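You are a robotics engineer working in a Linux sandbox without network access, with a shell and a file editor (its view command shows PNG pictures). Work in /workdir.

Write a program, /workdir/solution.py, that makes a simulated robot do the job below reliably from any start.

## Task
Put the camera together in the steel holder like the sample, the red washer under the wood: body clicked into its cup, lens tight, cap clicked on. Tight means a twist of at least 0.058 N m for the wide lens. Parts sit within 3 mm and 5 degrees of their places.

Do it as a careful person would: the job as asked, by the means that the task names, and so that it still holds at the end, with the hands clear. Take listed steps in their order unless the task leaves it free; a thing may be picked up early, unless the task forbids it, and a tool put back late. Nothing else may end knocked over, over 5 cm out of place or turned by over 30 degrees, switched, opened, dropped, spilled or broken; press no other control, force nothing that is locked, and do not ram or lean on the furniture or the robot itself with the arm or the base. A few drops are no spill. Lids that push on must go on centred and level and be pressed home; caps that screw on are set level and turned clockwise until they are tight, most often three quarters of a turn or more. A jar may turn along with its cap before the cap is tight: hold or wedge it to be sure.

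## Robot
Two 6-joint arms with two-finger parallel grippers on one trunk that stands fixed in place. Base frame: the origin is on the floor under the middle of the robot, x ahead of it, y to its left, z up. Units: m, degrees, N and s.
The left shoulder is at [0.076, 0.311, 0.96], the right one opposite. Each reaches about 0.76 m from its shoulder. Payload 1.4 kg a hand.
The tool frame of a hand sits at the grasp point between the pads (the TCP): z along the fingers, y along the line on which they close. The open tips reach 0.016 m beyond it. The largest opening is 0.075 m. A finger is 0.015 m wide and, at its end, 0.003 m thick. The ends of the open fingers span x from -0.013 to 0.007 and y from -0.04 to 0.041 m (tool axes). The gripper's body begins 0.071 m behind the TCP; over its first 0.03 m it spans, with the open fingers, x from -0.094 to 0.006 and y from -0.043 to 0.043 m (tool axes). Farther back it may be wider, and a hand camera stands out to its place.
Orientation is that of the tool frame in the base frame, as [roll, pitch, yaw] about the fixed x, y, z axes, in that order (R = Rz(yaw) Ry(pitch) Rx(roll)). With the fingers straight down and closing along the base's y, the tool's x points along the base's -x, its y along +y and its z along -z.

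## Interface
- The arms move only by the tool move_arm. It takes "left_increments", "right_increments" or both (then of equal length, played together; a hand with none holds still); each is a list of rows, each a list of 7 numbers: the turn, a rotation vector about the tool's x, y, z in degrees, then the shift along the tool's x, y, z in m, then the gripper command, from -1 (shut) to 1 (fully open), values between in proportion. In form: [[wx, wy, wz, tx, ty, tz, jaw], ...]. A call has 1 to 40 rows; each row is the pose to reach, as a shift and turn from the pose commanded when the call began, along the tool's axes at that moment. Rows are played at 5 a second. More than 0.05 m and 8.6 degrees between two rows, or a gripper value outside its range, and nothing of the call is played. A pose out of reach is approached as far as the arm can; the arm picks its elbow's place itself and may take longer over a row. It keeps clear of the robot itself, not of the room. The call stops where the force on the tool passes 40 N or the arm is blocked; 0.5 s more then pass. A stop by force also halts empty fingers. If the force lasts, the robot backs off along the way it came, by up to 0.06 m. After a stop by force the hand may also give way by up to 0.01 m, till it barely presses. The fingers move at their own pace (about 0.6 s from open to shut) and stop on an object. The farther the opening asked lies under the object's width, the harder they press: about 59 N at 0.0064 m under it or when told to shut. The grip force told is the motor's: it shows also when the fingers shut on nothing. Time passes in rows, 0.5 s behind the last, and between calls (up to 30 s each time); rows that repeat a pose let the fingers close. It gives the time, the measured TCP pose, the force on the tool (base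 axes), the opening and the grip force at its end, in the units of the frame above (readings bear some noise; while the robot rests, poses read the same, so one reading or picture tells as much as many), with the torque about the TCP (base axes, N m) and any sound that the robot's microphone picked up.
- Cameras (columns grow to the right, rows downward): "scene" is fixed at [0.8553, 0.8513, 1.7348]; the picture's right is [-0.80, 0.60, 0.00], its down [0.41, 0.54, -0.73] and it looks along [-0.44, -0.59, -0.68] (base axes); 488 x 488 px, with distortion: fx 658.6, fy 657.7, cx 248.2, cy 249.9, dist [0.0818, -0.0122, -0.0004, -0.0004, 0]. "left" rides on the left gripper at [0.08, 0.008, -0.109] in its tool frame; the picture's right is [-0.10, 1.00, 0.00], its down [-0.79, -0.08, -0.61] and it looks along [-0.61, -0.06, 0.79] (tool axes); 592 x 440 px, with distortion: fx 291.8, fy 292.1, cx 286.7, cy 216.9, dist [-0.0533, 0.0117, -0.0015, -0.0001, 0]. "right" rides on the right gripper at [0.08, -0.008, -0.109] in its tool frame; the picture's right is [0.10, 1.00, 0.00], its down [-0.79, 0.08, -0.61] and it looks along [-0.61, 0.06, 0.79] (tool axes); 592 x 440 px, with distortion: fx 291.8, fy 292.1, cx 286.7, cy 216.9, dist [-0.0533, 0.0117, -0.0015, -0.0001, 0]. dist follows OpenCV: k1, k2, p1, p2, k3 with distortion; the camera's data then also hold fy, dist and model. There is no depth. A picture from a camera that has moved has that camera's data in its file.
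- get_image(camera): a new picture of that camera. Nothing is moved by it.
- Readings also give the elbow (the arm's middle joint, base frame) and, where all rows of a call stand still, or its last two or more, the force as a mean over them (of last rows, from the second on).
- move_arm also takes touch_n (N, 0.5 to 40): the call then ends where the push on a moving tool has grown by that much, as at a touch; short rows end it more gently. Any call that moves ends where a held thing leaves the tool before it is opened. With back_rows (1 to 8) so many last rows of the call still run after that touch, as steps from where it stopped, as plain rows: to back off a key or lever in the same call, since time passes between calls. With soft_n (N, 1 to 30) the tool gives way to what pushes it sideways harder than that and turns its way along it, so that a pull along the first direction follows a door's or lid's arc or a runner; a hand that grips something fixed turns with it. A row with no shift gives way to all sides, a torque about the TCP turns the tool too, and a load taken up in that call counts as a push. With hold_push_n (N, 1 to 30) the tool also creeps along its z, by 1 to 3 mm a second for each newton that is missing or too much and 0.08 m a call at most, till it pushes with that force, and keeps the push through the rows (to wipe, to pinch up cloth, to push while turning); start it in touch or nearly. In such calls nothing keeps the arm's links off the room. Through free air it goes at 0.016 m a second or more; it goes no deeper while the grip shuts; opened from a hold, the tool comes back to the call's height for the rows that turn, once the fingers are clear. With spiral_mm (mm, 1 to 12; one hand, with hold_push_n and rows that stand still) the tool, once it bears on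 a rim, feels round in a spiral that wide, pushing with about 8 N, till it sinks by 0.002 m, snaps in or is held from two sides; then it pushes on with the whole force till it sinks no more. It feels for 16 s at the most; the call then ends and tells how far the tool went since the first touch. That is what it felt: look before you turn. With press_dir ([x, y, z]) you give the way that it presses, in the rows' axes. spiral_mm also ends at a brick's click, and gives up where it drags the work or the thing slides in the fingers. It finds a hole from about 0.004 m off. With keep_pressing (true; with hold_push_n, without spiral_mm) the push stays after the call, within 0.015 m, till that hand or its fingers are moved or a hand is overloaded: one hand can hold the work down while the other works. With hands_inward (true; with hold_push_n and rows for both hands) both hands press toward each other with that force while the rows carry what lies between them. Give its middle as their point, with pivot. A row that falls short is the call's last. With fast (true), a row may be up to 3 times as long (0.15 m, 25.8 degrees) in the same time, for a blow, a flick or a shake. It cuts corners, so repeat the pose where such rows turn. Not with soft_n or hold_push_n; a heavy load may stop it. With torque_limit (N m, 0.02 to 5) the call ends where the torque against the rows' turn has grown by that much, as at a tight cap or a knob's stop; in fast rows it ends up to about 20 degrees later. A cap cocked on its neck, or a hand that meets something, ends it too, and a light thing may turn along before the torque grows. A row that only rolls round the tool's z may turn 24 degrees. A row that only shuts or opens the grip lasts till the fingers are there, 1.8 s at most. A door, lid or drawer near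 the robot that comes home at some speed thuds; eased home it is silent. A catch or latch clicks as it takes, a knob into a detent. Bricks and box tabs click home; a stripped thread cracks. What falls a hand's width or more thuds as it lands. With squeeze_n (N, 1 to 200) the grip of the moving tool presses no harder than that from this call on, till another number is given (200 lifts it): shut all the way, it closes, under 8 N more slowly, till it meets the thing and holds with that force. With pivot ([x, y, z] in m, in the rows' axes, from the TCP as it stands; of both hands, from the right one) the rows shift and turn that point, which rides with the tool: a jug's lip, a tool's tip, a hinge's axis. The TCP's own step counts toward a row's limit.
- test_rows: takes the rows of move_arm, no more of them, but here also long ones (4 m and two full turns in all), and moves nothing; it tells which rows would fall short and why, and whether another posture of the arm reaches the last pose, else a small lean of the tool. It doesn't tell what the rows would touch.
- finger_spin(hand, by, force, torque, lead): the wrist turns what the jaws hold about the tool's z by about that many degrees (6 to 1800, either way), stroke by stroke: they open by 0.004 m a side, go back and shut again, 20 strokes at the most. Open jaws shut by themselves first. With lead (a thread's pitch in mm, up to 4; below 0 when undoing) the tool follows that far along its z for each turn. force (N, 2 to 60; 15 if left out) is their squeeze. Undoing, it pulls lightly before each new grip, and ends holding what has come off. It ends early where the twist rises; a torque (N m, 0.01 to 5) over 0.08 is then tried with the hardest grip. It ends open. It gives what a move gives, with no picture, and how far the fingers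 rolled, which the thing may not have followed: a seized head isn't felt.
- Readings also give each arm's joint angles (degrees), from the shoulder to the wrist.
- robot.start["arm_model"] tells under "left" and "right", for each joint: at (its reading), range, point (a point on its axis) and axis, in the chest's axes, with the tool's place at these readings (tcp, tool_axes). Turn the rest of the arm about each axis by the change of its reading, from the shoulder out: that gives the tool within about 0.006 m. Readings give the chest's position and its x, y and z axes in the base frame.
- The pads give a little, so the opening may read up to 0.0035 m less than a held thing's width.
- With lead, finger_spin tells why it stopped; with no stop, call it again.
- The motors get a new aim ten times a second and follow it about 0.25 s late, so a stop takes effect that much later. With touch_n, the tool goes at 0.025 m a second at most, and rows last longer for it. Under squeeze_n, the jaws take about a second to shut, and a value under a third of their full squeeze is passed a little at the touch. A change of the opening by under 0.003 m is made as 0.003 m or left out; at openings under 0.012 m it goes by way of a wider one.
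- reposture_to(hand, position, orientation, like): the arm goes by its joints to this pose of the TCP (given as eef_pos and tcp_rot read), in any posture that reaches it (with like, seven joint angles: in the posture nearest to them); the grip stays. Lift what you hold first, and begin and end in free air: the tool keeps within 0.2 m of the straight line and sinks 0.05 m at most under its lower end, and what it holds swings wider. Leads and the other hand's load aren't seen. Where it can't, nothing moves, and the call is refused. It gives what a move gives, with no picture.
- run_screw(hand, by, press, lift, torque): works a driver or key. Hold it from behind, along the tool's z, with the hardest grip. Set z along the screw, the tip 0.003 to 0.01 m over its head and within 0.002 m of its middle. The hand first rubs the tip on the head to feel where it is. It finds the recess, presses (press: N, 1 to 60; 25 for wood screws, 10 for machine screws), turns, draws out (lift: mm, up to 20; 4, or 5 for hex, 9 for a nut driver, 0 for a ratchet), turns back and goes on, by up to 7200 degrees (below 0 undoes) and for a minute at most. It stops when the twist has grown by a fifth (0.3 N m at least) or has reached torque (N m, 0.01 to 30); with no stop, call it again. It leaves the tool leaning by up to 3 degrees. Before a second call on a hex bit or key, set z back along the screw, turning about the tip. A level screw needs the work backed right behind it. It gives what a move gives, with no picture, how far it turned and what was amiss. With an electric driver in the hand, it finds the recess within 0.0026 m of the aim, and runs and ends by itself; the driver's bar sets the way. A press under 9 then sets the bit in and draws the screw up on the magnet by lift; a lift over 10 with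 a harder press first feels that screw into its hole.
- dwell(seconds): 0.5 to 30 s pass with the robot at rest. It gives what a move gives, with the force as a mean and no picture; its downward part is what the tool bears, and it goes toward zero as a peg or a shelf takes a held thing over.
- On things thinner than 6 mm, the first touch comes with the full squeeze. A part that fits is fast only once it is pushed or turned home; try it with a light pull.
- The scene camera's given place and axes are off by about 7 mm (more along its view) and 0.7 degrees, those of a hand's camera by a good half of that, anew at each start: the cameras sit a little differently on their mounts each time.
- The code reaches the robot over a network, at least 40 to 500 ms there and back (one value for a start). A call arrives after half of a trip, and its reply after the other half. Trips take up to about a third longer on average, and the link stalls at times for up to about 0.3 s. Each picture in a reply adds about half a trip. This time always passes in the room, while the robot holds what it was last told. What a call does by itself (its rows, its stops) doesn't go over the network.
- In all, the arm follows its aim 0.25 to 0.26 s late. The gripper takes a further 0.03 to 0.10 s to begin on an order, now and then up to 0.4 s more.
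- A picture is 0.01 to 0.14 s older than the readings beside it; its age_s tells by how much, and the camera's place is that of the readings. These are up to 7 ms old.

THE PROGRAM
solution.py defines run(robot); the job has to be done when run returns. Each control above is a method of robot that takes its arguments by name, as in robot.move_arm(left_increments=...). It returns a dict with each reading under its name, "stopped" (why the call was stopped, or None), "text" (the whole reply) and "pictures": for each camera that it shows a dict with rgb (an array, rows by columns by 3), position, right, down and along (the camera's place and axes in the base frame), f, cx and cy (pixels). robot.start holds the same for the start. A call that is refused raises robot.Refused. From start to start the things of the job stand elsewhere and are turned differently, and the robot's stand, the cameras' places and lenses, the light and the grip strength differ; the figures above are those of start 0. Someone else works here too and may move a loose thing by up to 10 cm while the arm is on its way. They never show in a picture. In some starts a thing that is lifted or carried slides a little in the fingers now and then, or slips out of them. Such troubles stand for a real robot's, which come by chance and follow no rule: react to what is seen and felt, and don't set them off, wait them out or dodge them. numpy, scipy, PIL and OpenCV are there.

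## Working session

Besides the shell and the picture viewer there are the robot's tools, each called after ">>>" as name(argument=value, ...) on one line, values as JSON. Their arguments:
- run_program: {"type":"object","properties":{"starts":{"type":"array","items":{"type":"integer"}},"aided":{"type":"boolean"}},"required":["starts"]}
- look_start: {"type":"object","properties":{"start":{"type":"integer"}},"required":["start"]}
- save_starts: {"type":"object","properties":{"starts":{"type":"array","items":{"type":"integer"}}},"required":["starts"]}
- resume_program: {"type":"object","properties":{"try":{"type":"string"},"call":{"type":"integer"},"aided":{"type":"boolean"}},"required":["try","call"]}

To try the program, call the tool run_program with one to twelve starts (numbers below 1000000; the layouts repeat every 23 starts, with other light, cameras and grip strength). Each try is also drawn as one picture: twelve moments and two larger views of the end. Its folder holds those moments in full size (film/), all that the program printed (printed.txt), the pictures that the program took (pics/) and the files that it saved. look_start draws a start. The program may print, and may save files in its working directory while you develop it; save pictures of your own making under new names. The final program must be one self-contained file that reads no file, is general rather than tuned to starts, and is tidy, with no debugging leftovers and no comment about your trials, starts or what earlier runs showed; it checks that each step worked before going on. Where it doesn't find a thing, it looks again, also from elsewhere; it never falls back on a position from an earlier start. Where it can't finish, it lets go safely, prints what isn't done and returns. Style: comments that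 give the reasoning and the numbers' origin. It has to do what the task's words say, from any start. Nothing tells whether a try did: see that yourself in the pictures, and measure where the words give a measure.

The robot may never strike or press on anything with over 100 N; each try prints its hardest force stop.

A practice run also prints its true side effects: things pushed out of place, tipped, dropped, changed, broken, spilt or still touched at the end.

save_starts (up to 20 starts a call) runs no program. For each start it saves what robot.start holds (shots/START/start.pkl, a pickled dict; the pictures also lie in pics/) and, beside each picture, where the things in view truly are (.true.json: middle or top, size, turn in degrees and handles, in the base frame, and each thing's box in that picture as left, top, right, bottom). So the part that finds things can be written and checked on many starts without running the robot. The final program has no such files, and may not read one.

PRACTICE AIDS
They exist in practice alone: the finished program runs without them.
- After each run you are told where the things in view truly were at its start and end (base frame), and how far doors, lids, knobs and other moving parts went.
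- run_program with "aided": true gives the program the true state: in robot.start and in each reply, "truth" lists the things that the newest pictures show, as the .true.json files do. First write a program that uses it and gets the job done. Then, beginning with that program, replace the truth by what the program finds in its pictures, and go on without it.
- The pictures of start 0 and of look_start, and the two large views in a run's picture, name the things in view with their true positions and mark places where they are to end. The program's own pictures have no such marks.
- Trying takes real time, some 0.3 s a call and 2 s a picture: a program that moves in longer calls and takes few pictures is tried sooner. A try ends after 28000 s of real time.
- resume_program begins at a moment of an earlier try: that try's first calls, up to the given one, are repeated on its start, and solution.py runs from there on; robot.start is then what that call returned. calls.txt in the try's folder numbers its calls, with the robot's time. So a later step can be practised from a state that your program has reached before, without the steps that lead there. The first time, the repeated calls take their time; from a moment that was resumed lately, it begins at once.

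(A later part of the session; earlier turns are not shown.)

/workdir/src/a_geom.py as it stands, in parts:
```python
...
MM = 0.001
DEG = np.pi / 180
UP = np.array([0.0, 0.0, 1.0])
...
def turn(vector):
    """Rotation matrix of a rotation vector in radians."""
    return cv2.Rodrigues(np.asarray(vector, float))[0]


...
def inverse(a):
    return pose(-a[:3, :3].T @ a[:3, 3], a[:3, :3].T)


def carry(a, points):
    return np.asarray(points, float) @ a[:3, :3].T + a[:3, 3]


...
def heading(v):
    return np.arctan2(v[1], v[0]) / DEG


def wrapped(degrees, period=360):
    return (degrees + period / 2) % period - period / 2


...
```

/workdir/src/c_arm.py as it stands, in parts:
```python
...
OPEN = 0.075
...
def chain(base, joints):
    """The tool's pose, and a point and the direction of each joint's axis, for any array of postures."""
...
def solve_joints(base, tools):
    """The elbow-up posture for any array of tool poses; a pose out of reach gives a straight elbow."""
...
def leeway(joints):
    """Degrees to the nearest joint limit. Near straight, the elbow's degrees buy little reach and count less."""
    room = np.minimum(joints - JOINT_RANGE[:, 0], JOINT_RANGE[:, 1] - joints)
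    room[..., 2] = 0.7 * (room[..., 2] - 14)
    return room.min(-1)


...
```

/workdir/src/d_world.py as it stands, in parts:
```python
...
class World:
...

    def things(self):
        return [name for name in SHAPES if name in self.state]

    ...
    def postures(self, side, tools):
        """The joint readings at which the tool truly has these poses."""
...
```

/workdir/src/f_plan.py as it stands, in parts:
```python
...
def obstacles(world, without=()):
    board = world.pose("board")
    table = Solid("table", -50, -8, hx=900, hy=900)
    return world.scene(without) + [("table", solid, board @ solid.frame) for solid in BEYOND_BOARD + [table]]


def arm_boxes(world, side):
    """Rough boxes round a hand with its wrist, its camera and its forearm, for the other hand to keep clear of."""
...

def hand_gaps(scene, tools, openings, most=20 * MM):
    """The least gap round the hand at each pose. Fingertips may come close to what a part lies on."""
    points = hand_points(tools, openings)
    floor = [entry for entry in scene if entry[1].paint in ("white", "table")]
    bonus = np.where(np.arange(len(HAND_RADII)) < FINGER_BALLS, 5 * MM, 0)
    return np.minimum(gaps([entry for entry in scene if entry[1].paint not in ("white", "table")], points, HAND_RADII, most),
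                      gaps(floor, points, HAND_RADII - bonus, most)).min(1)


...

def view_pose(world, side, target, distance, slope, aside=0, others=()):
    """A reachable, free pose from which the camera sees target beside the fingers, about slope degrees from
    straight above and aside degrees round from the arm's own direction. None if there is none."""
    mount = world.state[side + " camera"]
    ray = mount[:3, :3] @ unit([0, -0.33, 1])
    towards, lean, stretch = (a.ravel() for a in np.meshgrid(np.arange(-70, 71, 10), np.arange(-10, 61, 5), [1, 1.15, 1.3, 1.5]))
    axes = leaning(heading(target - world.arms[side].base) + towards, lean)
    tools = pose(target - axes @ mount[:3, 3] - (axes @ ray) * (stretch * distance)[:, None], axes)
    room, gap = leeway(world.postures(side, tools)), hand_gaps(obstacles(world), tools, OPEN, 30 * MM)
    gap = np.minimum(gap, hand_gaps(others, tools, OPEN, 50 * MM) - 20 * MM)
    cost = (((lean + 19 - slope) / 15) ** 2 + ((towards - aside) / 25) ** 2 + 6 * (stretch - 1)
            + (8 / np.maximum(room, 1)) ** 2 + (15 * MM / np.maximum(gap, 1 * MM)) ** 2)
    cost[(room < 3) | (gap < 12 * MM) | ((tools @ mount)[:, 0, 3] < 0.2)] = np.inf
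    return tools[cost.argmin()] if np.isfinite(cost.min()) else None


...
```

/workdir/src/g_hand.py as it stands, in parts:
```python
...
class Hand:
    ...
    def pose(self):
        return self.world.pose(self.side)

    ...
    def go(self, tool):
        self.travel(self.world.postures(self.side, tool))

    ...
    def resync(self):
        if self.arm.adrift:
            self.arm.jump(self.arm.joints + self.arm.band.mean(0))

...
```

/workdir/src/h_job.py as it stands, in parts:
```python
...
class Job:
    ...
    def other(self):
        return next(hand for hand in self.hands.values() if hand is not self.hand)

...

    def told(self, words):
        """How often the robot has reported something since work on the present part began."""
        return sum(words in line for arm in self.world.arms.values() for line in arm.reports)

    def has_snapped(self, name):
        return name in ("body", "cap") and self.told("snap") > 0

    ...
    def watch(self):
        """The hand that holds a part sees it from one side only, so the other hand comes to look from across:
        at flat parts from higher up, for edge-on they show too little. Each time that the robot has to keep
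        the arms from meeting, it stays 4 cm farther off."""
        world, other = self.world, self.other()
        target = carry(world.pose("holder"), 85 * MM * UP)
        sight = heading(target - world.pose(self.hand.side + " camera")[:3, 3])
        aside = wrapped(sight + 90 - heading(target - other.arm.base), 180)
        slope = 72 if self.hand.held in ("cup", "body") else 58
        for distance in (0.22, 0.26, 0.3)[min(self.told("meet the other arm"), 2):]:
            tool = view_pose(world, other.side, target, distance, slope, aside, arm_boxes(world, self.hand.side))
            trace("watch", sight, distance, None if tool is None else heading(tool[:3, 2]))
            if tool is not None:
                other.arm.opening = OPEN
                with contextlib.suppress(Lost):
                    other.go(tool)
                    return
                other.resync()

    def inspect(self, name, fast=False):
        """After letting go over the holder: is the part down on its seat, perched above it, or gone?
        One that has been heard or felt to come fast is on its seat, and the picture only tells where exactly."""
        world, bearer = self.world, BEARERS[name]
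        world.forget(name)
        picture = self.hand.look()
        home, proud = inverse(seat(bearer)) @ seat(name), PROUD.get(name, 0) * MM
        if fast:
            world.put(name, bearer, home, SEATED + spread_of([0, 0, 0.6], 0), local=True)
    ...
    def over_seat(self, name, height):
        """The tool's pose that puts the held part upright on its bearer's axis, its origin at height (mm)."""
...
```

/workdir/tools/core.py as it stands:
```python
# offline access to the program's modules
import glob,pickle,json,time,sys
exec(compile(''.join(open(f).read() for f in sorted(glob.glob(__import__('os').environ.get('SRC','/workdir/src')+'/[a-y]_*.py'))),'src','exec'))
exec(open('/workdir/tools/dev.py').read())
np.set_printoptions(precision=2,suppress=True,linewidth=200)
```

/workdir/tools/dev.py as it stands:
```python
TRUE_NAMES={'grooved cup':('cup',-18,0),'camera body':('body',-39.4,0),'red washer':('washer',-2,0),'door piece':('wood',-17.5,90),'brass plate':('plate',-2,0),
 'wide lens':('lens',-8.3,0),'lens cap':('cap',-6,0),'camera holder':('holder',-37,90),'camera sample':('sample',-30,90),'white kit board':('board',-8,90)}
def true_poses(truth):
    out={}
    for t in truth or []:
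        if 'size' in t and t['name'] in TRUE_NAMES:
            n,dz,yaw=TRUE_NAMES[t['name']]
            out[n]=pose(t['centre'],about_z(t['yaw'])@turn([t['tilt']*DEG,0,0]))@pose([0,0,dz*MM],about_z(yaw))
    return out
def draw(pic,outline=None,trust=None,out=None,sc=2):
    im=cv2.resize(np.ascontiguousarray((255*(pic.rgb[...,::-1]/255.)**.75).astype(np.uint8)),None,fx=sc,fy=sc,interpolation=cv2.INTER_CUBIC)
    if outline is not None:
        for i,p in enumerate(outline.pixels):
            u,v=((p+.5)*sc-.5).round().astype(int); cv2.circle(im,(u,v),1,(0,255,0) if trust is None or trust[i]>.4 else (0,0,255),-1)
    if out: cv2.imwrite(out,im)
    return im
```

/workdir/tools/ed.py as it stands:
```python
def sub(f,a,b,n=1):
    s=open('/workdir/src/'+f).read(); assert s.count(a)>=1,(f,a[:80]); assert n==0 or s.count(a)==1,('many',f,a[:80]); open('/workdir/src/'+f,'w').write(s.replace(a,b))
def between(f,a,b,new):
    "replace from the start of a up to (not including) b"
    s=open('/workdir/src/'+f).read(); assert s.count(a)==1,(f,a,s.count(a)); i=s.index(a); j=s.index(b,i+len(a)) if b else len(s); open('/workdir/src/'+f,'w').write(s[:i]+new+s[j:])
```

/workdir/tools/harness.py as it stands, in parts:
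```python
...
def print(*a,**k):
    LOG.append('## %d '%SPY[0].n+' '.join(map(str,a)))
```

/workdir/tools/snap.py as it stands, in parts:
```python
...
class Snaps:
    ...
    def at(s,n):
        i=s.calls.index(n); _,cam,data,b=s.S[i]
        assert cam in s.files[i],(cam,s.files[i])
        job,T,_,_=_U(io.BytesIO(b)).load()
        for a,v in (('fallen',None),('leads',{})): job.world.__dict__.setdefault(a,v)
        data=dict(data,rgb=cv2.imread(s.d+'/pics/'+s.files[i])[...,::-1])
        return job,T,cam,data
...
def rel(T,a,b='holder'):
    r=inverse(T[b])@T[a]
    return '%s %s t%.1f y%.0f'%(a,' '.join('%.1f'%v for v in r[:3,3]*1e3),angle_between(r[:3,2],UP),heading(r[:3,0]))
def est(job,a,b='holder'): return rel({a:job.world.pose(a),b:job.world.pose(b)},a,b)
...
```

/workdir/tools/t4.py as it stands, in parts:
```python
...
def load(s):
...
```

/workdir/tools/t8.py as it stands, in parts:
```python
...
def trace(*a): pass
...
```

```bash
cd /workdir; cat tools/snap.py; cat tools/sm.sh; cat tools/f.sh; cat tools/full.py; cat tools/harness.py | head -120
```

```text
# load a run's snapshots: S=Snaps('026_start3'); job,T,pic=S.at(call)
exec(open('/workdir/tools/core.py').read())
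exec(open('/workdir/src/h_job.py').read()) if 'Job' not in globals() else None
import io,os
class _U(pickle.Unpickler):
    def persistent_load(s,k): return None if k=='spy' else globals()[k]
class Snaps:
    def __init__(s,run):
        s.d='/workdir/runs/'+run; s.S=pickle.load(open(s.d+'/snaps.pkl','rb'))
        f=sorted((x for x in os.listdir(s.d+'/pics') if x.endswith('.png')),key=lambda x:int(x.split('_')[0]))
        s.files=f[len(f)-len(s.S):]; s.calls=[x[0] for x in s.S]
    def at(s,n):
        i=s.calls.index(n); _,cam,data,b=s.S[i]
        assert cam in s.files[i],(cam,s.files[i])
        job,T,_,_=_U(io.BytesIO(b)).load()
        for a,v in (('fallen',None),('leads',{})): job.world.__dict__.setdefault(a,v)
        data=dict(data,rgb=cv2.imread(s.d+'/pics/'+s.files[i])[...,::-1])
        return job,T,cam,data
    def look(s,n):
        job,T,cam,data=s.at(n); w=job.world
        w.robot=SimpleNamespace(get_image=lambda camera:{'pictures':{camera:data}})
        pic=job.hands[cam].look() if cam!='scene' else w.picture('scene')
        return job,T,pic
def rel(T,a,b='holder'):
    r=inverse(T[b])@T[a]
    return '%s %s t%.1f y%.0f'%(a,' '.join('%.1f'%v for v in r[:3,3]*1e3),angle_between(r[:3,2],UP),heading(r[:3,0]))
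def est(job,a,b='holder'): return rel({a:job.world.pose(a),b:job.world.pose(b)},a,b)
def show(job,pic,names,fit=None,box=None,sc=2):
    w=job.world
    o=fit.outline if fit is not None and hasattr(fit,'outline') else w.outline(pic,names)
    im=draw(pic,o,fit.trust if fit is not None and hasattr(fit,'trust') else None,sc=sc)
    m=cv2.resize(pic.hidden,None,fx=sc,fy=sc,interpolation=cv2.INTER_NEAREST); im[cv2.morphologyEx(m,cv2.MORPH_GRADIENT,np.ones((2,2),np.uint8))>0]=(255,255,0)
    if box is None:
        c=o.pixels.mean(0); box=np.r_[c-[140,100],c+[140,100]]
    x0,y0,x1,y1=(np.array(box)*sc).astype(int); im=np.pad(im,((400,400),(400,400),(0,0)))[y0+400:y0+400+int(round((box[3]-box[1])*sc)),x0+400:x0+400+int(round((box[2]-box[0])*sc))]
    return np.ascontiguousarray(im[::-1,::-1])
def sheet(ims,cols,out='/workdir/view/a.png'):
    ims=list(ims)+[np.zeros_like(ims[0])]*(-len(ims)%cols)
    cv2.imwrite(out,np.vstack([np.hstack(ims[i:i+cols]) for i in range(0,len(ims),cols)]))
#!/bin/bash
# summary of a batch: sm.sh 030
for d in /workdir/runs/$1_start*; do echo "== $(basename $d)"; grep -E '^##|^END|Traceback|Error' $d/trace.txt | grep -v '^## [0-9]*    !' | cut -c1-${2:-90} | awk '/^END/{printf "%s | ",substr($0,5); e=1; next} {print} END{if(e)print ""}'
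awk '$2=="gate"{k=$3 $4; if(!(k in c))o[++n]=k; c[k]++} $2=="plan"{p=p" "$3"@"$1} END{for(i=1;i<=n;i++) if(c[o[i]]>1) printf "%s:%d ",o[i],c[o[i]]; print "|"p}' $d/trace.txt; done
f () 
{ 
    awk -v a=$2 -v b=$3 '{n=($1=="##")?$2:$1; sub(/!/,"",n)} n+0>=a && n+0<=b' runs/$1/trace.txt | sed -E 's/ s0\.[0-9]+//g; s/ i[01]\.[0-9]+//g' | cut -c1-135
}

def body(job,r):
    try:
        if 'board' not in job.world.state: job.survey(); save(job,r,'survey')
        for n in SEATS:
            if n in job.done: continue
            job.install(n); save(job,r,n)
    except (Stuck,Lost) as e: print('STUCK',e)
    job.withdraw()
    if r.T:
        r.get_image(camera='scene')
        for n in SEATS: LOG.append('END '+rel(r.T,n))
    _print('done',len(job.done),'calls',r.n,'lost',sum(l.startswith('##') for l in LOG))

# ================= development harness
import pickle, traceback, io
SNAP=True
np.set_printoptions(precision=1,suppress=True,linewidth=200)
LIMIT=1100
class Limit(Exception): pass
class Spy:
    def __init__(s,robot):
        s.r=robot; s.start=robot.start; s.Refused=robot.Refused; s.log=[]; s.T=true_poses(robot.start.get('truth')); s.n=0; s.job=None; s.limit=LIMIT; s.snaps=[]
    def __getattr__(s,name):
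        def call(**k):
            if s.n>=s.limit: raise Limit()
            out=getattr(s.r,name)(**k); s.n+=1
            s.T.update(true_poses(out.get('truth')))
            for p in out['pictures'].values():
                s.pic=p
                if s.job and SNAP:
                    b=io.BytesIO(); _P(b).dump((s.job,s.T,s.n,None)); s.snaps.append((s.n,k.get('camera'),{a:v for a,v in p.items() if a!='rgb'},b.getvalue()))
            s.log.append((name,k,{a:b for a,b in out.items() if a!='pictures'},{h:a.command for h,a in s.job.world.arms.items()} if s.job else None))
            for l in out['text'].split('\n'):
                if 'reach' in l or 'stopped' in l or 'short' in l or 'heard' in l:
                    LOG.append('   !%d %s'%(s.n,l[:160]))

            return out
        return call
def rel(T,a,b='holder'):
    r=inverse(T[b])@T[a]
    return '%s %s t%.0f y%.0f'%(a,' '.join('%.1f'%v for v in r[:3,3]*1e3),angle_between(r[:3,2],UP),heading(r[:3,0]))
def est(job,a,b='holder'):
    return rel({a:job.world.pose(a),b:job.world.pose(b)},a,b)
LOG=[]; CAND=[]
def trace(kind,*a):
    r=SPY[0]; job=r.job; w=job.world
    if kind=='candidate': CAND[:]=a; return
    if kind=='travel':
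        if CAND[3]>1.5 or CAND[0]>1 or CAND[1]>1: LOG.append('%d travel out%d back%d lift%d lack%.1f ends %.1f %.1f min %.1f'%(r.n,*CAND))
        return
    def f(x):
        if isinstance(x,SimpleNamespace):
            d=x.__dict__
            if 'final' in d: return '%s %s c%.1f w%.0f take(h%.0f l%.0f) put(h%.0f l%.0f)'%(x.side,'final' if x.final else 'relay',x.cost,x.width*1e3,heading(x.take[:3,2]),angle_between(x.take[:3,2],-UP),heading(x.put[:3,2]),angle_between(x.put[:3,2],-UP))
            return '['+' '.join('%s%.2f'%(k[0],d[k]) for k in ('worth','score','in_sight') if k in d)+']'
        if isinstance(x,float): return '%.1f'%x if abs(x)>2 else '%.2f'%x
        if isinstance(x,np.ndarray) and x.shape==(6,): return str(np.r_[x[:3]*1e3,x[3:]/DEG])
        return str(x)[:60]
    t='%d %s %s'%(r.n,kind,' '.join(map(f,a)))
    n=a[0] if a and isinstance(a[0],str) else 'lens' if kind in('stroke','lens') else None
    if n in r.T and 'holder' in r.T and kind!='plan':
        t+=' T:'+rel(r.T,n)[len(n):]+(' E:'+est(job,n)[len(n):] if n in w.state else '')
    LOG.append(t)
SPY=[]
class _P(pickle.Pickler):
    def persistent_id(s,o):
        if isinstance(o,Spy): return 'spy'
        if isinstance(o,type) and globals().get(o.__name__) is o and o.__module__==Spy.__module__: return o.__name__
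class _U(pickle.Unpickler):
    def persistent_load(s,k): return s.spy if k=='spy' else globals()[k]
def save(job,r,tag):
    with open('ck_%s_%d.pkl'%(tag,r.n),'wb') as f: _P(f).dump((job,r.T,r.n,r.__dict__.get('extra')))
def restore(spy):
    import io,base64,zlib
    u=_U(io.BytesIO(zlib.decompress(base64.b64decode(CHECKPOINT)))); u.spy=spy
    job,spy.T,spy.n,spy.extra=u.load(); return job
def run(robot):
    spy=Spy(robot); SPY.append(spy); job=restore(spy) if 'CHECKPOINT' in globals() else Job(spy); spy.job=job
    try: body(job,spy)
    except Exception as e: LOG.append(traceback.format_exc(limit=-4)); _print('CRASH',repr(e)[:100])
    finally: pickle.dump(spy.log,open('log.pkl','wb')); pickle.dump(spy.snaps,open('snaps.pkl','wb')); open('trace.txt','w').write('\n'.join(LOG)+'\n')
import sys
_print=print
def print(*a,**k):
    LOG.append('## %d '%SPY[0].n+' '.join(map(str,a)))
```

```bash
cd /workdir; grep -l "meet the other" runs/03[4-9]_*/printed.txt; grep -c "meet the other" runs/03[4-9]_*/printed.txt | grep -v ":0"; grep -n "watch\|meet the other" runs/039_start85/printed.txt | cut -c1-260; df -h /workdir | tail -1; du -sh runs
```

```text
/dev/vda        252G  7.0G   75G   9% /
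4.8G	runs
```

```bash
cd /workdir; grep -c "other arm" runs/03[4-9]_*/trace.txt | grep -v ":0"; grep -n "watch\|other arm" runs/039_start85/trace.txt | cut -c1-220
```

```text
runs/038_start85/trace.txt:9
runs/039_start85/trace.txt:5
6:24 watch 0.28 0.22 -88.2
24:99 watch 6.9 0.22 82.8
47:183 watch 52.9 0.22 -38.4
84:281 watch -80.6 0.22 1.67
85:   !283 left hand out of reach, approached as far as the arm can: row 17 (row 17: the arm would meet the other arm; short by 0.005 m and 0.0 degrees)
86:284 watch -80.6 0.26 1.67
87:   !285 left hand out of reach, approached as far as the arm can: row 1 (row 1: the arm would meet the other arm; short by 0.005 m and 1.0 degrees)
88:286 watch -80.6 0.30 1.67
89:   !287 left hand out of reach, approached as far as the arm can: row 3 (row 3: the arm would meet the other arm; short by 0.01 m and 1.0 degrees)
91:   !291 right hand out of reach, approached as far as the arm can: row 1 (row 1: the arm would meet the other arm; short by 0.005 m and 0.0 degrees)
94:297 watch -79.2 0.30 1.53
95:   !299 left hand out of reach, approached as far as the arm can: row 17 (row 17: the arm would meet the other arm; short by 0.016 m and 1.0 degrees)
113:341 watch 0.38 0.22 -88.5
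124:372 watch -7.1 0.22 -88.5
150:495 watch 75.2 0.22 -18.4
```

```bash
cd /workdir; cp -r src keep/src_039; cat > /tmp/e1.py <<'EOF'
exec(open('/workdir/tools/ed.py').read())
sub('f_plan.py','''def hand_gaps(scene, tools''','''def arm_gaps(world, side, postures, other):
    """The least gap between an arm in some postures and the other arm. The robot itself keeps them apart as if
    there were balls of about these radii round the elbow, the wrist's two joints and the TCP."""
    def middles(arm, joints):
        tool, points, _ = chain(arm.base, joints)
        return np.concatenate([points[..., 2:5, :], tool[..., None, :3, 3]], -2)

    radii = np.array([115, 80, 80, 50]) * MM
    apart = middles(world.arms[side], postures)[:, :, None] - middles(world.arms[other], world.arms[other].joints)
    return (np.linalg.norm(apart, axis=-1) - radii[:, None] - radii).min((1, 2))


def hand_gaps(scene, tools''')
sub('f_plan.py','''def view_pose(world, side, target, distance, slope, aside=0, others=()):
    """A reachable, free pose from which the camera sees target beside the fingers, about slope degrees from
    straight above and aside degrees round from the arm's own direction. None if there is none."""''','''def view_pose(world, side, target, distance, slope, aside=0, beside=None):
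    """A reachable, free pose from which the camera sees target beside the fingers, about slope degrees from
    straight above and aside degrees round from the arm's own direction. beside names an arm that stays where
    it is meanwhile. None if there is no such pose."""''')
sub('f_plan.py','''    room, gap = leeway(world.postures(side, tools)), hand_gaps(obstacles(world), tools, OPEN, 30 * MM)
    gap = np.minimum(gap, hand_gaps(others, tools, OPEN, 50 * MM) - 20 * MM)
''','''    postures = world.postures(side, tools)
    room, gap = leeway(postures), hand_gaps(obstacles(world), tools, OPEN, 30 * MM)
    if beside:
        gap = np.min([gap, hand_gaps(arm_boxes(world, beside), tools, OPEN, 50 * MM) - 20 * MM,
                      arm_gaps(world, side, postures, beside) + 12 * MM], 0)
''')
sub('h_job.py','''aside, arm_boxes(world, self.hand.side))''','''aside, self.hand.side)''')
EOF
python3 /tmp/e1.py
cat > /tmp/w1.py <<'EOF'
import os,sys,glob,re
os.environ['OMP_NUM_THREADS']='1'
exec(open('/workdir/tools/snap.py').read())
# at every watch: the first snapshot after it gives both arms' postures
for d in sorted(glob.glob('/workdir/runs/03[89]_start*')):
    run=os.path.basename(d); S=Snaps(run); lines=open(d+'/trace.txt').read().split('\n')
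    ws=sorted({int(l.split()[0]) for l in lines if ' watch ' in l})
    met=[int(l.split()[0][1:]) for l in lines if 'other arm' in l and l.strip().startswith('!')]
    out=[]
    for n in ws:
        c=next((c for c in S.calls if c>n),None)
        if c is None: continue
        job,T,cam,data=S.at(c); w=job.world
        if not job.hand.held: continue
        o=job.other()
        g=arm_gaps(w,o.side,o.arm.joints[None],job.hand.side)[0]
        target = carry(w.pose("holder"), 85 * MM * UP)
        sight = heading(target - w.pose(job.hand.side + " camera")[:3, 3])
        aside = wrapped(sight + 90 - heading(target - o.arm.base), 180)
        slope = 72 if job.hand.held in ("cup", "body") else 58
        t=view_pose(w,o.side,target,0.22,slope,aside,job.hand.side)
        ch='None' if t is None else '%.0f/%.0f'%(np.linalg.norm(t[:3,3]-o.pose()[:3,3])*1e3,arm_gaps(w,o.side,w.postures(o.side,t)[None],job.hand.side)[0]*1e3)
        out.append('%s%s:%.0f>%s'%(job.hand.held[:2],'!' if any(n<m<n+12 for m in met) else '',g*1e3,ch))
    print(run,' '.join(out))
EOF
OMP_NUM_THREADS=1 python3 /tmp/w1.py
```

```text
038_start69 cu:51>2/50 cu:47>2/46 bo:43>1/43 wa:33>2/33 wo:29>2/29 pl:35>3/33 le:30>2/30 ca:28>2/29
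038_start74 cu:35>2/33 bo:26>4/26 wa:21>2/20 wo:69>1/70 pl:22>2/22 le:19>3/19 ca:17>2/16
038_start75 cu:28>1/28 bo:46>1/45 wa:39>1/39 wo:59>1/59 pl:43>3/42 le:40>2/39 ca:36>4/35
038_start76 cu:39>4/37 bo:21>3/19 wa:27>3/29 wo:-2>22/38 pl:32>1/33 le:28>3/28 ca:26>3/25
038_start78 cu:39>3/39 bo:37>3/36 wa:31>2/33 wo:36>3/35 pl:34>1/34 pl:35>3/35 pl:34>2/34 pl:33>3/33 pl:37>1/36 pl:315>None
038_start83 cu:24>2/25 bo:48>2/47 wa:40>1/39 wo:12>4/14
038_start84 cu:42>3/40 bo:37>3/36 wa:25>4/25 wo:33>2/33 pl:29>2/28 le:30>3/29 ca:18>2/19
038_start85 cu:28>3/26 bo:36>4/35 wa:54>5/50 wo!:-18>33/19 wo!:-18>24/1 wo!:-17>25/9 wo!:-18>24/1 wo!:-16>25/0 pl:47>2/48 le:49>2/48 ca:50>4/50
039_start78 cu:41>3/41 bo:37>2/35 wa:37>2/37 wo:36>3/35 pl:37>2/37 le:35>1/34 ca:30>2/31
039_start83 cu:24>3/24 bo:38>3/36 wa:41>2/41 wo:7>4/7 pl:40>3/38 le:39>2/38 ca:39>1/39
039_start84 cu:13>3/11 bo:36>3/36 wa:25>5/26 wo:31>4/32 pl:27>1/26 le:29>4/28 ca:24>6/22
039_start85 cu:27>3/26 bo:35>1/34 wa:52>3/50 wo!:-22>24/0 wo!:-22>24/0 wo!:-22>24/0 wo!:-14>38/16 pl:49>5/49 le:48>1/48 ca:50>2/49
039_start86 cu:48>3/45 bo:47>2/47 wa:42>3/42 wo:37>2/39 pl:39>6/40 le:37>6/36 ca:25>1/25
039_start87 cu:9>1/9 bo:48>3/47 wa:30>1/31 wo:31>2/33 pl:36>2/36 le:27>1/28 ca:34>3/35
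039_start89 cu:32>1/32 bo:39>2/37 wa:31>2/31 wo:20>1/20 pl:32>1/32 le:33>1/32 ca:37>3/35
039_start91 cu:52>3/50 bo:43>3/40 wa:38>3/38 wo:53>2/54 pl:36>2/37 le:39>2/38 ca:30>2/30
```

```bash
cd /workdir; cat > /tmp/e2.py <<'EOF'
exec(open('/workdir/tools/ed.py').read())
sub('f_plan.py','''there were balls of about these radii round the elbow, the wrist's two joints and the TCP."""''','''there were balls of about these radii round the elbow, the wrist's two joints and the TCP. Each time that it
    has had to step in all the same, they are taken for 5 mm larger."""''')
sub('f_plan.py','''    radii = np.array([115, 80, 80, 50]) * MM
''','''    radii = (np.array([115, 80, 80, 50]) + 5 * world.told("meet the other arm")) * MM
''')
between('h_job.py','''    def told(self, words):''','''    def has_snapped''','')
sub('h_job.py','''self.told("snap")''','''self.world.told("snap")''')
sub('d_world.py','''    def things(self):''','''    def told(self, words):
        """How often the robot has reported something since work on the present part began."""
        return sum(words in line for arm in self.arms.values() for line in arm.reports)

    def things(self):''')
sub('h_job.py','''for edge-on they show too little. Each time that the robot has to keep
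        the arms from meeting, it stays 4 cm farther off."""''','''for edge-on they show too little."""''')
between('h_job.py','''        for distance in (0.22, 0.26, 0.3)''','''    def inspect(''','''        tool = view_pose(world, other.side, target, 0.22, slope, aside, self.hand.side)
        trace("watch", sight, None if tool is None else heading(tool[:3, 2]))
        if tool is not None:
            other.arm.opening = OPEN
            with contextlib.suppress(Lost):
                other.go(tool)
            other.resync()

''')
EOF
cat tools/ed.py; python3 /tmp/e2.py; sed -n 40,52p src/h_job.py; grep -n "def watch" -A18 src/h_job.py; . tools/f.sh; f 039_start83 340 470
```

```text
def sub(f,a,b,n=1):
    s=open('/workdir/src/'+f).read(); assert s.count(a)>=1,(f,a[:80]); assert n==0 or s.count(a)==1,('many',f,a[:80]); open('/workdir/src/'+f,'w').write(s.replace(a,b))
def between(f,a,b,new):
    "replace from the start of a up to (not including) b"
    s=open('/workdir/src/'+f).read(); assert s.count(a)==1,(f,a,s.count(a)); i=s.index(a); j=s.index(b,i+len(a)) if b else len(s); open('/workdir/src/'+f,'w').write(s[:i]+new+s[j:])

    def has_snapped(self, name):
        return name in ("body", "cap") and self.world.told("snap") > 0

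    # ------------------------------------------------------------ looking

    def survey(self):
        world = self.world
        for hand in self.hands.values():
            hand.arm.jump(hand.rest)
            hand.parked = not hand.arm.adrift
        if not any(find_board(world, world.picture(camera)) for camera in ("scene", "scene", "left", "right")):
            raise Stuck("the kit board is nowhere to be seen")
123:    def watch(self):
124-        """The hand that holds a part sees it from one side only, so the other hand comes to look from across:
125-        at flat parts from higher up, for edge-on they show too little."""
126-        world, other = self.world, self.other()
127-        target = carry(world.pose("holder"), 85 * MM * UP)
128-        sight = heading(target - world.pose(self.hand.side + " camera")[:3, 3])
129-        aside = wrapped(sight + 90 - heading(target - other.arm.base), 180)
130-        slope = 72 if self.hand.held in ("cup", "body") else 58
131-        tool = view_pose(world, other.side, target, 0.22, slope, aside, self.hand.side)
132-        trace("watch", sight, None if tool is None else heading(tool[:3, 2]))
133-        if tool is not None:
134-            other.arm.opening = OPEN
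135-            with contextlib.suppress(Lost):
136-                other.go(tool)
137-            other.resync()
138-
139-    def inspect(self, name, fast=False):
140-        """After letting go over the holder: is the part down on its seat, perched above it, or gone?
141-        One that has been heard or felt to come fast is on its seat, and the picture only tells where exactly."""
347 held plate [w2.15] [w1.95] [w1.97] T: 2.0 0.0 109.0 t1 y-71 E: 1.5 0.1 109.5 t1 y-30
352 held plate [w2.26] [w2.05] [w2.10] T: 0.0 0.0 108.0 t1 y-70 E: 0.3 0.2 108.0 t1 y-29
355 held plate [w2.35] [w2.14] [w2.16] T: 0.1 1.0 101.0 t2 y-70 E: -0.3 0.5 101.2 t2 y-29
355 gate plate 104 101.2 T: 0.1 1.0 101.0 t2 y-70 E: -0.3 0.5 101.2 t2 y-29
361 inspect plate [w1.57] [-0.3  0.5 -1.1  0.   0.   0. ] T: -1.0 0.0 92.0 t0 y-70 E: -0.5 -0.5 92.1 t0 y-1
361 plan lens left final c2.4 w30 take(h23 l50) put(h-15 l49)
363 take lens 1.48 T: -78.0 119.0 -0.3 t0 y150 E: -78.9 118.5 0.3 t0 y0
365 take lens 1.42 T: -78.0 119.0 -0.3 t0 y150 E: -79.0 118.8 0.3 t0 y0
367 take lens 1.35 T: -78.0 119.0 -0.3 t0 y150 E: -78.7 118.8 0.3 t1 y-0
373 held lens [w1.37] [w1.28] T: -74.1 116.9 28.7 t1 y151 E: -74.4 116.6 29.0 t2 y23
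374 watch -19.1 0.22 73.5
378 held lens [w2.75] [w2.58] [w2.61] T: 2.7 -1.1 114.7 t2 y113 E: 3.7 -1.1 115.0 t3 y-15
385 held lens [w2.59] [w2.41] [w2.42] T: 0.7 0.9 107.7 t2 y112 E: 0.3 0.9 107.9 t1 y-15
390 held lens [w2.51] [w2.32] [w1.86] T: 1.7 -0.1 108.7 t2 y112 E: 1.8 0.3 109.7 t1 y-16
398 held lens [w2.48] [w2.32] [w1.89] T: 1.6 -0.2 109.7 t3 y112 E: 1.6 -0.4 110.0 t1 y-16
403 held lens [w2.50] [w2.32] [w2.09] T: 1.6 -0.2 109.7 t3 y112 E: 1.3 -0.3 110.0 t2 y-16
406 held lens [w2.72] [w2.52] [w2.55] T: 1.6 0.8 103.7 t3 y112 E: 1.7 1.2 104.0 t2 y-16
406 gate lens 104 104.0 T: 1.6 0.8 103.7 t3 y112 E: 1.7 1.2 104.0 t2 y-16
410 held lens [w2.68] [w2.48] [w2.53] T: 2.6 -1.2 103.7 t3 y112 E: 3.2 -0.6 103.7 t2 y-16
410 gate lens 104 103.7 T: 2.6 -1.2 103.7 t3 y112 E: 3.2 -0.6 103.7 t2 y-16
413 held lens [w2.58] [w2.38] [w2.29] T: 4.6 -1.2 106.7 t3 y112 E: 4.8 -1.1 106.8 t2 y-16
419 held lens [w2.53] [w2.34] [w2.38] T: 1.6 -0.2 108.7 t3 y112 E: 1.6 -0.1 108.6 t2 y-16
422 held lens [w2.66] [w2.48] [w2.55] T: 2.6 -0.2 103.7 t3 y112 E: 2.6 0.1 103.9 t2 y-16
422 gate lens 104 103.9 T: 2.6 -0.2 103.7 t3 y112 E: 2.6 0.1 103.9 t2 y-16
426 held lens [w2.60] [w2.44] [w2.50] T: 4.6 -1.2 103.7 t3 y112 E: 5.0 -0.8 104.3 t1 y-16
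426 gate lens 104 104.3 T: 4.6 -1.2 103.7 t3 y112 E: 5.0 -0.8 104.3 t1 y-16
429 held lens [w2.60] [w2.41] [w2.43] T: 6.6 -1.2 107.7 t3 y112 E: 6.9 -1.2 107.6 t1 y-16
437 held lens [w2.50] [w2.01] [w2.10] T: 2.6 -0.2 108.7 t3 y112 E: 3.3 0.0 109.3 t2 y-16
445 held lens [w2.47] [w2.27] [w2.04] T: 2.6 -0.2 108.7 t3 y111 E: 3.1 -0.2 109.2 t2 y-17
449 held lens [w2.46] [w2.27] [w2.06] T: 2.6 -0.2 108.7 t3 y111 E: 2.7 -0.4 109.1 t2 y-18
452 held lens [w2.65] [w2.45] [w2.47] T: 3.6 -0.2 103.7 t3 y111 E: 4.4 -0.3 104.1 t2 y-18
452 gate lens 104 104.1 T: 3.6 -0.2 103.7 t3 y111 E: 4.4 -0.3 104.1 t2 y-18
456 held lens [w2.55] [w2.37] [w2.37] T: 9.7 -1.1 103.7 t2 y111 E: 9.8 -1.3 104.5 t1 y-17
456 gate lens 104 104.5 T: 9.7 -1.1 103.7 t2 y111 E: 9.8 -1.3 104.5 t1 y-17
459 held lens [w2.57] [w2.37] [w2.44] T: 10.7 -1.1 106.7 t2 y111 E: 11.1 -1.4 107.4 t1 y-17
466 held lens [w2.43] [w2.24] [w2.32] T: -1.3 -1.1 108.7 t2 y111 E: -1.0 -1.1 108.5 t1 y-18
```

```bash
cd /workdir; cat tools/lg.py; python3 tools/lg.py 039_start83 372 460 | cut -c1-200
```

```text
# lg.py run from to : compact list of calls
import pickle,sys,numpy as np
L=pickle.load(open('/workdir/runs/%s/log.pkl'%sys.argv[1],'rb'))
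n0=0
import os,re
t=open('/workdir/runs/%s/trace.txt'%sys.argv[1]).read()
if len(sys.argv)>4: n0=int(sys.argv[4])
for i,(n,k,o,c) in enumerate(L):
    i+=1+n0
    if not int(sys.argv[2])<=i<=int(sys.argv[3]): continue
    if n=='get_image': print(i,'pic',k['camera']); continue
    s=k.get('hand') or ('left' if 'left_increments' in k else 'right')
    rows=k.get(s+'_increments',[])
    print(i,n[:4],s[0],len(rows),'jaw%.2f'%rows[-1][6] if rows else '',{a:b for a,b in k.items() if a in('squeeze_n','torque_limit')} or '','w%.1f'%(o[s+'_width']*1e3),'g%.0f'%o[s+'_gripper_force'],np.round(np.array(o[s+'_eef_pos'])*1e3,1),o[s+'_joint angles'],(o['stopped'] or '')[:60])
372 move l 14 jaw-1.00  w29.2 g19 [526.9 174.1 804.5] [23.9, 36.8, 0.0, 108.8, -4.3, 124.3, 33.3] 
373 pic left
374 move l 24 jaw-1.00  w29.2 g18 [605.3  59.9 891. ] [25.8, 42.7, 0.0, 78.8, 8.2, 98.9, 5.3] 
375 move r 21 jaw1.00  w74.5 g0 [ 477.5 -323.1  961.9] [-8.8, 23.7, 0.0, 80.9, 56.6, 70.0, -22.8] 
376 move r 21 jaw1.00  w74.5 g0 [566.4 -62.3 945. ] [16.8, 41.9, 0.0, 65.0, 37.1, 51.0, -44.3] 
377 pic left
378 pic right
379 move l 16 jaw-1.00  w29.2 g18 [607.1  62.9 889.4] [25.4, 44.5, 0.0, 74.4, 13.5, 98.5, 5.5] 
380 move l 10 jaw-1.00  w29.2 g19 [605.8  63.1 887. ] [25.3, 44.5, 0.0, 74.6, 13.5, 98.0, 5.6] 
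381 move l 9 jaw-1.00  w29.2 g19 [605.1  62.9 886.1] [25.2, 44.6, 0.0, 74.6, 13.7, 97.7, 5.5] 
382 move l 10 jaw-1.00  w29.2 g18 [605.   63.  887.2] [25.2, 44.5, 0.0, 74.4, 14.0, 97.8, 6.3] 
383 move l 10 jaw-1.00  w29.2 g19 [603.7  62.6 884.8] [25.2, 44.7, 0.0, 74.4, 14.3, 97.5, 5.8] 
384 pic left
385 pic right
386 move l 9 jaw-1.00  w29.2 g19 [604.8  62.1 887. ] [25.3, 44.7, 0.0, 73.9, 14.5, 97.6, 6.3] 
387 move l 10 jaw-1.00  w29.2 g19 [605.4  61.3 886.2] [25.2, 45.0, 0.0, 73.6, 14.6, 97.1, 5.5] 
388 move l 8 jaw-1.00  w29.2 g19 [604.9  61.8 886.3] [25.2, 45.0, 0.0, 73.3, 15.2, 97.3, 5.5] 
389 pic left
390 pic right
391 move l 9 jaw-1.00  w29.2 g18 [605.   61.7 887. ] [25.2, 45.0, 0.0, 73.3, 15.2, 97.4, 6.4] 
392 move l 10 jaw-1.00  w29.2 g18 [604.6  62.6 885.3] [25.1, 45.1, 0.0, 73.3, 15.3, 97.1, 5.4] 
393 move l 8 jaw-1.00  w29.2 g18 [604.7  62.1 884.9] [25.1, 45.2, 0.0, 73.3, 15.3, 96.8, 5.4] 
394 move l 9 jaw-1.00  w29.2 g18 [604.9  61.9 886.5] [25.1, 45.2, 0.0, 72.9, 15.6, 96.9, 5.8] 
395 move l 9 jaw-1.00  w29.2 g19 [605.3  61.8 887.1] [25.1, 45.1, 0.0, 73.0, 15.5, 97.0, 6.3] 
396 move l 10 jaw-1.00  w29.2 g19 [604.6  61.7 886.5] [25.1, 45.2, 0.0, 72.9, 15.6, 96.6, 5.5] 
397 pic left
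398 pic right
399 move l 8 jaw-1.00  w29.2 g19 [604.8  62.1 886.8] [25.0, 45.1, 0.0, 72.9, 15.6, 96.6, 5.5] 
400 move l 9 jaw-1.00  w28.9 g18 [604.5  62.1 886.3] [25.0, 45.2, 0.0, 72.8, 15.8, 96.6, 6.1] 
401 move l 10 jaw-1.00  w28.9 g18 [604.4  61.8 886.6] [24.9, 45.1, 0.0, 72.9, 15.8, 96.1, 5.4] 
402 pic left
403 pic right
404 move l 13 jaw-1.00  w28.9 g18 [605.   63.  880.4] [24.8, 45.9, 0.0, 72.6, 16.0, 96.2, 5.4] 
405 pic left
406 pic right
407 move l 26 jaw-1.00  w28.9 g19 [606.6  61.5 880.7] [24.9, 46.2, 0.0, 72.1, 15.9, 96.1, 5.4] 
408 move l 26 jaw-1.00  w28.9 g19 [605.8  59.9 880.7] [25.1, 46.0, 0.0, 72.6, 15.2, 96.3, 5.7] 
409 pic left
410 pic right
411 move l 10 jaw-1.00  w28.9 g18 [607.8  60.3 884.2] [25.0, 45.8, 0.0, 72.5, 15.1, 96.4, 5.7] 
412 pic left
413 pic right
414 move l 9 jaw-1.00  w28.9 g18 [605.4  61.6 889.4] [24.9, 44.8, 0.0, 73.2, 15.3, 96.2, 5.3] 
415 move l 10 jaw-1.00  w28.9 g19 [606.1  61.  889.5] [25.0, 44.7, 0.0, 73.4, 14.9, 96.3, 6.0] 
416 move l 10 jaw-1.00  w28.9 g18 [605.6  62.1 885.9] [24.9, 45.1, 0.0, 73.5, 14.8, 96.4, 6.4] 
417 move l 10 jaw-1.00  w28.9 g18 [604.8  62.  885.5] [24.9, 45.1, 0.0, 73.3, 15.2, 96.0, 5.5] 
418 pic left
419 pic right
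420 move l 12 jaw-1.00  w28.9 g19 [605.7  62.2 880.7] [24.8, 45.9, 0.0, 72.7, 15.5, 95.9, 5.5] 
421 pic left
422 pic right
423 move l 26 jaw-1.00  w28.9 g18 [607.3  60.9 881.2] [24.8, 46.5, 0.0, 71.4, 16.4, 95.7, 5.5] 
424 move l 26 jaw-1.00  w28.9 g18 [607.1  59.7 880.7] [25.0, 46.1, 0.0, 72.6, 14.9, 96.1, 5.5] 
425 pic left
426 pic right
427 move l 9 jaw-1.00  w28.9 g18 [609.9  60.5 884.5] [24.8, 46.0, 0.0, 72.2, 14.9, 96.2, 5.5] 
428 pic left
429 pic right
430 move l 10 jaw-1.00  w28.9 g19 [606.4  62.2 882.2] [24.8, 45.6, 0.0, 73.2, 14.8, 96.0, 5.0] 
431 move l 11 jaw-1.00  w28.9 g19 [606.8  61.9 883.4] [24.8, 45.6, 0.0, 73.2, 14.7, 96.0, 6.1] 
432 move l 10 jaw-1.00  w28.9 g18 [605.9  62.7 885.3] [24.7, 45.1, 0.0, 73.5, 14.7, 95.7, 5.2] 
433 move l 8 jaw-1.00  w28.9 g18 [607.1  60.5 888.3] [24.8, 45.1, 0.0, 73.0, 14.9, 95.5, 5.2] 
434 move l 9 jaw-1.00  w28.9 g18 [606.7  61.7 887.7] [24.7, 45.0, 0.0, 73.2, 14.9, 95.5, 5.2] 
435 move l 9 jaw-1.00  w28.9 g18 [606.1  61.6 885.9] [24.8, 45.2, 0.0, 73.2, 15.0, 95.7, 5.5] 
436 pic left
437 pic right
438 move l 9 jaw-1.00  w28.9 g19 [606.1  61.2 885.9] [24.7, 45.2, 0.0, 73.2, 14.9, 95.4, 5.3] 
439 move l 8 jaw-1.00  w28.9 g19 [606.3  61.4 885.9] [24.7, 45.2, 0.0, 73.2, 14.9, 95.4, 5.6] 
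440 move l 9 jaw-1.00  w28.9 g18 [606.1  61.1 885.9] [24.7, 45.2, 0.0, 73.2, 14.9, 95.4, 5.9] 
441 move l 8 jaw-1.00  w28.9 g19 [606.3  62.  885.8] [24.6, 45.2, 0.0, 73.2, 15.0, 95.4, 5.8] 
442 move l 10 jaw-1.00  w28.9 g19 [605.9  61.3 885.7] [24.7, 45.2, 0.0, 73.1, 15.1, 95.1, 5.0] 
443 move l 8 jaw-1.00  w28.9 g18 [606.3  62.  885.9] [24.6, 45.2, 0.0, 73.1, 15.1, 95.1, 5.1] 
444 pic left
445 pic right
446 move l 9 jaw-1.00  w28.9 g19 [606.1  61.4 885.9] [24.5, 45.2, 0.0, 73.1, 15.1, 94.5, 4.6] 
447 move l 8 jaw-1.00  w28.9 g18 [606.   61.9 886.1] [24.5, 45.2, 0.0, 73.1, 15.2, 94.5, 4.5] 
448 pic left
449 pic right
450 move l 13 jaw-1.00  w28.9 g19 [607.6  62.1 880.6] [24.4, 46.1, 0.0, 72.4, 15.4, 94.4, 4.5] 
451 pic left
452 pic right
453 move l 27 jaw-1.00  w28.9 g18 [612.3  58.1 881.8] [24.6, 46.9, 0.0, 71.3, 14.7, 94.6, 4.5] 
454 move l 27 jaw-1.00  w28.9 g19 [612.   59.6 880.7] [24.5, 46.6, 0.0, 72.2, 14.0, 94.6, 4.4] 
455 pic left
456 pic right
457 move l 9 jaw-1.00  w28.9 g18 [613.5  60.3 883.9] [24.4, 46.5, 0.0, 71.8, 14.1, 94.8, 4.5] 
458 pic left
459 pic right
460 move l 14 jaw-1.00  w28.9 g18 [603.5  61.4 883.1] [25.2, 44.3, 0.0, 76.0, 12.2, 96.4, 3.9] 
```

```bash
cd /workdir; cat > /tmp/w2.py <<'EOF'
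import os
os.environ['OMP_NUM_THREADS']='1'
exec(open('/workdir/tools/snap.py').read())
S=Snaps('039_start83')
for c in [377,384,389,397,402,405,409,412,418,421,425,436,444,448,451,466-1]:
    if c not in S.calls: continue
    job,T,cam,data=S.at(c); w=job.world; h=job.hand
    g=job.over_seat('lens',104)@w.state['lens']; r=inverse(w.pose('holder'))@g
    arc=h.arc(w.pose('lens')[:3,3])
    top=lambda P:(inverse(P['holder'])@P['body']@np.array([0,0,.078,1]))[:2]*1e3
    print(c,'goal',np.round(r[:2,3]*1e3,1),'arc',np.round(arc/arc[2],2),'top true',np.round(top(T),1),rel(T,'lens'),'|',est(job,'lens'),'band',np.round(h.arm.band[:,1:4].T.ravel(),2))
EOF
OMP_NUM_THREADS=1 python3 /tmp/w2.py
python3 - <<'EOF'
import pickle,numpy as np
exec(open('/workdir/tools/core.py').read())
L=pickle.load(open('/workdir/runs/039_start83/log.pkl','rb'))
base=np.array([0.06,0.3,0.96])
np.set_printoptions(precision=2,suppress=True,linewidth=200)
for i in list(range(378,412)):
    n,k,o,c=L[i-1]
    if n!='move_arm' or 'left_increments' not in k: continue
    nxt=L[i][3]['left']
    q=solve_joints(base,pose(o['left_eef_pos'],Rotation.from_euler('xyz',o['left_tcp_rot'],degrees=True).as_matrix()))
    cmd0=c['left']; rows=np.array(k['left_increments'])
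    P=np.array([cmd0@pose(r[3:6],turn(r[:3]*DEG)) for r in rows]); Q=solve_joints(base,P)
    print(i,'q',q,'lastlead',(Q[-2]-q)[1:4],'rest',(Q[-1]-q)[1:4],'F',o['left_wrist_force'])
EOF
```

```text
377 goal [0.1 0.1] arc [ 0.13 -0.06  1.  ] top true [0. 0.] lens 2.7 -1.1 114.7 t2.0 y113 | lens 3.6 -0.0 116.7 t2.9 y-15 band [-1.71  0.41 -0.19  0.78 -0.45  0.37]
384 goal [0.1 0.3] arc [ 0.15 -0.07  1.  ] top true [0. 0.] lens 0.7 0.9 107.7 t2.0 y112 | lens 0.4 0.2 108.5 t1.0 y-15 band [-1.67  0.44 -0.17  0.88 -0.45  0.37]
389 goal [0.1 0.3] arc [ 0.15 -0.07  1.  ] top true [0. 0.] lens 1.7 -0.1 108.7 t2.0 y112 | lens 1.4 0.1 109.4 t1.0 y-16 band [-1.65  0.44 -0.19  0.85 -0.5   0.34]
397 goal [0.1 0.3] arc [ 0.15 -0.07  1.  ] top true [0. 0.] lens 1.6 -0.2 109.7 t3.0 y112 | lens 1.4 -0.1 109.9 t1.5 y-16 band [-1.6   0.47 -0.19  0.9  -0.5   0.32]
402 goal [0.  0.3] arc [ 0.15 -0.07  1.  ] top true [0. 0.] lens 0.6 -0.2 109.7 t3.0 y112 | lens 1.3 -0.3 110.1 t1.7 y-16 band [-1.58  0.49 -0.19  0.93 -0.49  0.32]
405 goal [-0.   0.3] arc [ 0.16 -0.07  1.  ] top true [0. 0.] lens 1.6 0.8 103.7 t3.0 y112 | lens 1.7 1.0 103.8 t2.1 y-16 band [-1.58  0.49 -0.19  0.93 -0.49  0.32]
409 goal [0.  0.1] arc [ 0.15 -0.07  1.  ] top true [ 0.7 -0. ] lens 2.6 -1.2 103.7 t3.0 y112 | lens 3.2 -0.8 104.4 t1.7 y-16 band [-1.58  0.49 -0.19  0.93 -0.49  0.32]
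412 goal [ 1.  -0.3] arc [ 0.15 -0.07  1.  ] top true [0. 0.] lens 4.6 -1.2 106.7 t3.0 y112 | lens 5.1 -0.6 107.3 t1.4 y-16 band [-1.58  0.49 -0.19  0.93 -0.49  0.32]
418 goal [ 0.7 -0.1] arc [ 0.15 -0.07  1.  ] top true [0. 0.] lens 1.6 -0.2 108.7 t3.0 y112 | lens 1.4 -0.1 108.0 t1.8 y-16 band [-1.5   0.51 -0.19  0.98 -0.53  0.29]
421 goal [ 0.6 -0.1] arc [ 0.16 -0.07  1.  ] top true [0. 0.] lens 2.6 -0.2 103.7 t3.0 y112 | lens 2.4 -0.0 103.8 t2.0 y-16 band [-1.5   0.51 -0.19  0.98 -0.53  0.29]
425 goal [ 0.2 -0.1] arc [ 0.15 -0.07  1.  ] top true [0. 0.] lens 4.6 -1.2 103.7 t3.0 y112 | lens 4.6 -1.5 103.9 t1.4 y-16 band [-1.5   0.51 -0.19  0.98 -0.53  0.29]
436 goal [ 0.2 -0.1] arc [ 0.15 -0.07  1.  ] top true [0. 0.] lens 2.6 -0.2 108.7 t3.0 y112 | lens 3.0 -0.3 108.9 t1.6 y-16 band [-1.65  0.47 -0.19  1.01 -0.52  0.3 ]
444 goal [ 0.1 -0.1] arc [ 0.15 -0.07  1.  ] top true [0. 0.] lens 2.6 -0.2 108.7 t3.0 y111 | lens 3.2 -0.0 109.3 t1.6 y-17 band [-1.6   0.51 -0.19  1.06 -0.52  0.31]
448 goal [ 0.1 -0.1] arc [ 0.15 -0.07  1.  ] top true [0. 0.] lens 2.6 -0.2 108.7 t3.0 y111 | lens 2.7 -0.4 109.4 t1.6 y-18 band [-1.58  0.52 -0.19  1.07 -0.51  0.31]
451 goal [ 0.  -0.1] arc [ 0.16 -0.07  1.  ] top true [0. 0.] lens 3.6 -0.2 103.7 t3.0 y111 | lens 4.2 -0.2 103.6 t1.9 y-18 band [-1.58  0.52 -0.19  1.07 -0.51  0.31]
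465 goal [ 0.2 -0.2] arc [ 0.15 -0.07  1.  ] top true [0. 0.] lens -1.3 -1.1 108.7 t2.0 y111 | lens -0.4 -0.4 108.7 t1.1 y-18 band [-1.63  0.51 -0.2   1.06 -0.51  0.31]
379 q [-25.39  44.5   74.31  13.51   8.48   5.51] lastlead [0.43 0.4  0.23] rest [-0.62  0.89 -0.18] F [4.9, -2.4, -0.4]
380 q [-25.27  44.49  74.73  13.36   7.95   5.52] lastlead [-0.72  1.04 -0.04] rest [-0.72  0.55 -0.04] F [-0.7, 0.8, -0.4]
381 q [-25.25  44.58  74.59  13.68   7.7    5.54] lastlead [-0.76  1.17 -0.33] rest [-0.76  0.67 -0.33] F [-7.2, 3.7, -1.0]
382 q [-25.21  44.54  74.33  14.11   7.77   6.27] lastlead [-0.66  1.31 -0.56] rest [-0.66  0.8  -0.57] F [-4.8, 1.9, -1.9]
383 q [-25.24  44.68  74.41  14.25   7.44   5.85] lastlead [ 0.38  0.97 -0.37] rest [-0.67  0.45 -0.38] F [-1.0, -0.9, -0.8]
386 q [-25.25  44.71  73.96  14.5    7.61   6.25] lastlead [-0.7   0.75 -0.94] rest [-0.7   0.75 -0.53] F [-4.8, 1.7, -0.7]
387 q [-25.22  45.    73.6   14.61   7.14   5.55] lastlead [ 0.29  0.65 -0.26] rest [-0.76  0.65 -0.26] F [2.0, -1.9, -0.2]
388 q [-25.23  45.05  73.31  15.16   7.25   5.52] lastlead [-0.73  0.6   0.07] rest [-0.73  0.6  -0.36] F [-0.9, -0.1, -1.1]
391 q [-25.21  45.04  73.15  15.36   7.38   6.4 ] lastlead [-0.66  1.2  -0.36] rest [-0.66  0.68 -0.36] F [4.7, -2.4, -0.5]
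392 q [-25.14  45.08  73.36  15.26   7.09   5.41] lastlead [ 0.36  0.97 -0.23] rest [-0.68  0.44 -0.23] F [4.9, -2.9, 0.0]
393 q [-25.1   45.15  73.33  15.19   6.84   5.45] lastlead [-0.71  0.91 -0.07] rest [-0.71  0.38 -0.07] F [-5.2, 1.1, -1.5]
394 q [-25.1   45.12  73.01  15.56   6.9    5.79] lastlead [-0.59  0.57  0.14] rest [-0.59  0.57 -0.27] F [-3.1, 2.0, -1.2]
395 q [-25.09  45.12  72.93  15.56   7.01   6.26] lastlead [-0.61  1.05 -0.11] rest [-0.61  0.52 -0.11] F [2.5, -1.3, -0.4]
396 q [-25.06  45.11  72.98  15.67   6.57   5.5 ] lastlead [-0.65  1.13 -0.36] rest [-0.65  0.59 -0.36] F [-2.8, 0.4, -0.7]
399 q [-25.04  45.03  73.1   15.53   6.64   5.54] lastlead [-0.54  0.95 -0.04] rest [-0.54  0.41 -0.04] F [-0.4, 0.7, -1.3]
400 q [-25.01  45.13  72.93  15.81   6.65   6.16] lastlead [-0.66  1.17 -0.34] rest [-0.66  0.62 -0.34] F [-7.3, 3.1, -0.5]
401 q [-24.96  45.08  72.96  15.78   6.19   5.43] lastlead [-0.54  0.97 -0.1 ] rest [-0.54  0.41 -0.1 ] F [-3.1, 0.8, -1.6]
404 q [-24.85  45.92  72.58  15.94   6.25   5.42] lastlead [ 0.64  0.68 -0.3 ] rest [-0.39  0.69 -0.3 ] F [-8.4, 3.2, -0.4]
407 q [-24.89  46.25  72.03  15.93   6.13   5.35] lastlead [ 0.87 -0.01 -0.21] rest [-0.16  0.56 -0.61] F [-1.5, 0.0, -1.2]
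408 q [-25.11  46.04  72.57  15.33   6.4    5.75] lastlead [-1.46  1.43 -0.79] rest [-0.43  0.86 -0.39] F [4.9, -2.4, 1.0]
411 q [-24.98  45.81  72.52  15.     6.34   5.67] lastlead [-1.86  0.46  0.05] rest [-0.83  0.46  0.06] F [7.9, -2.9, 0.7]
```

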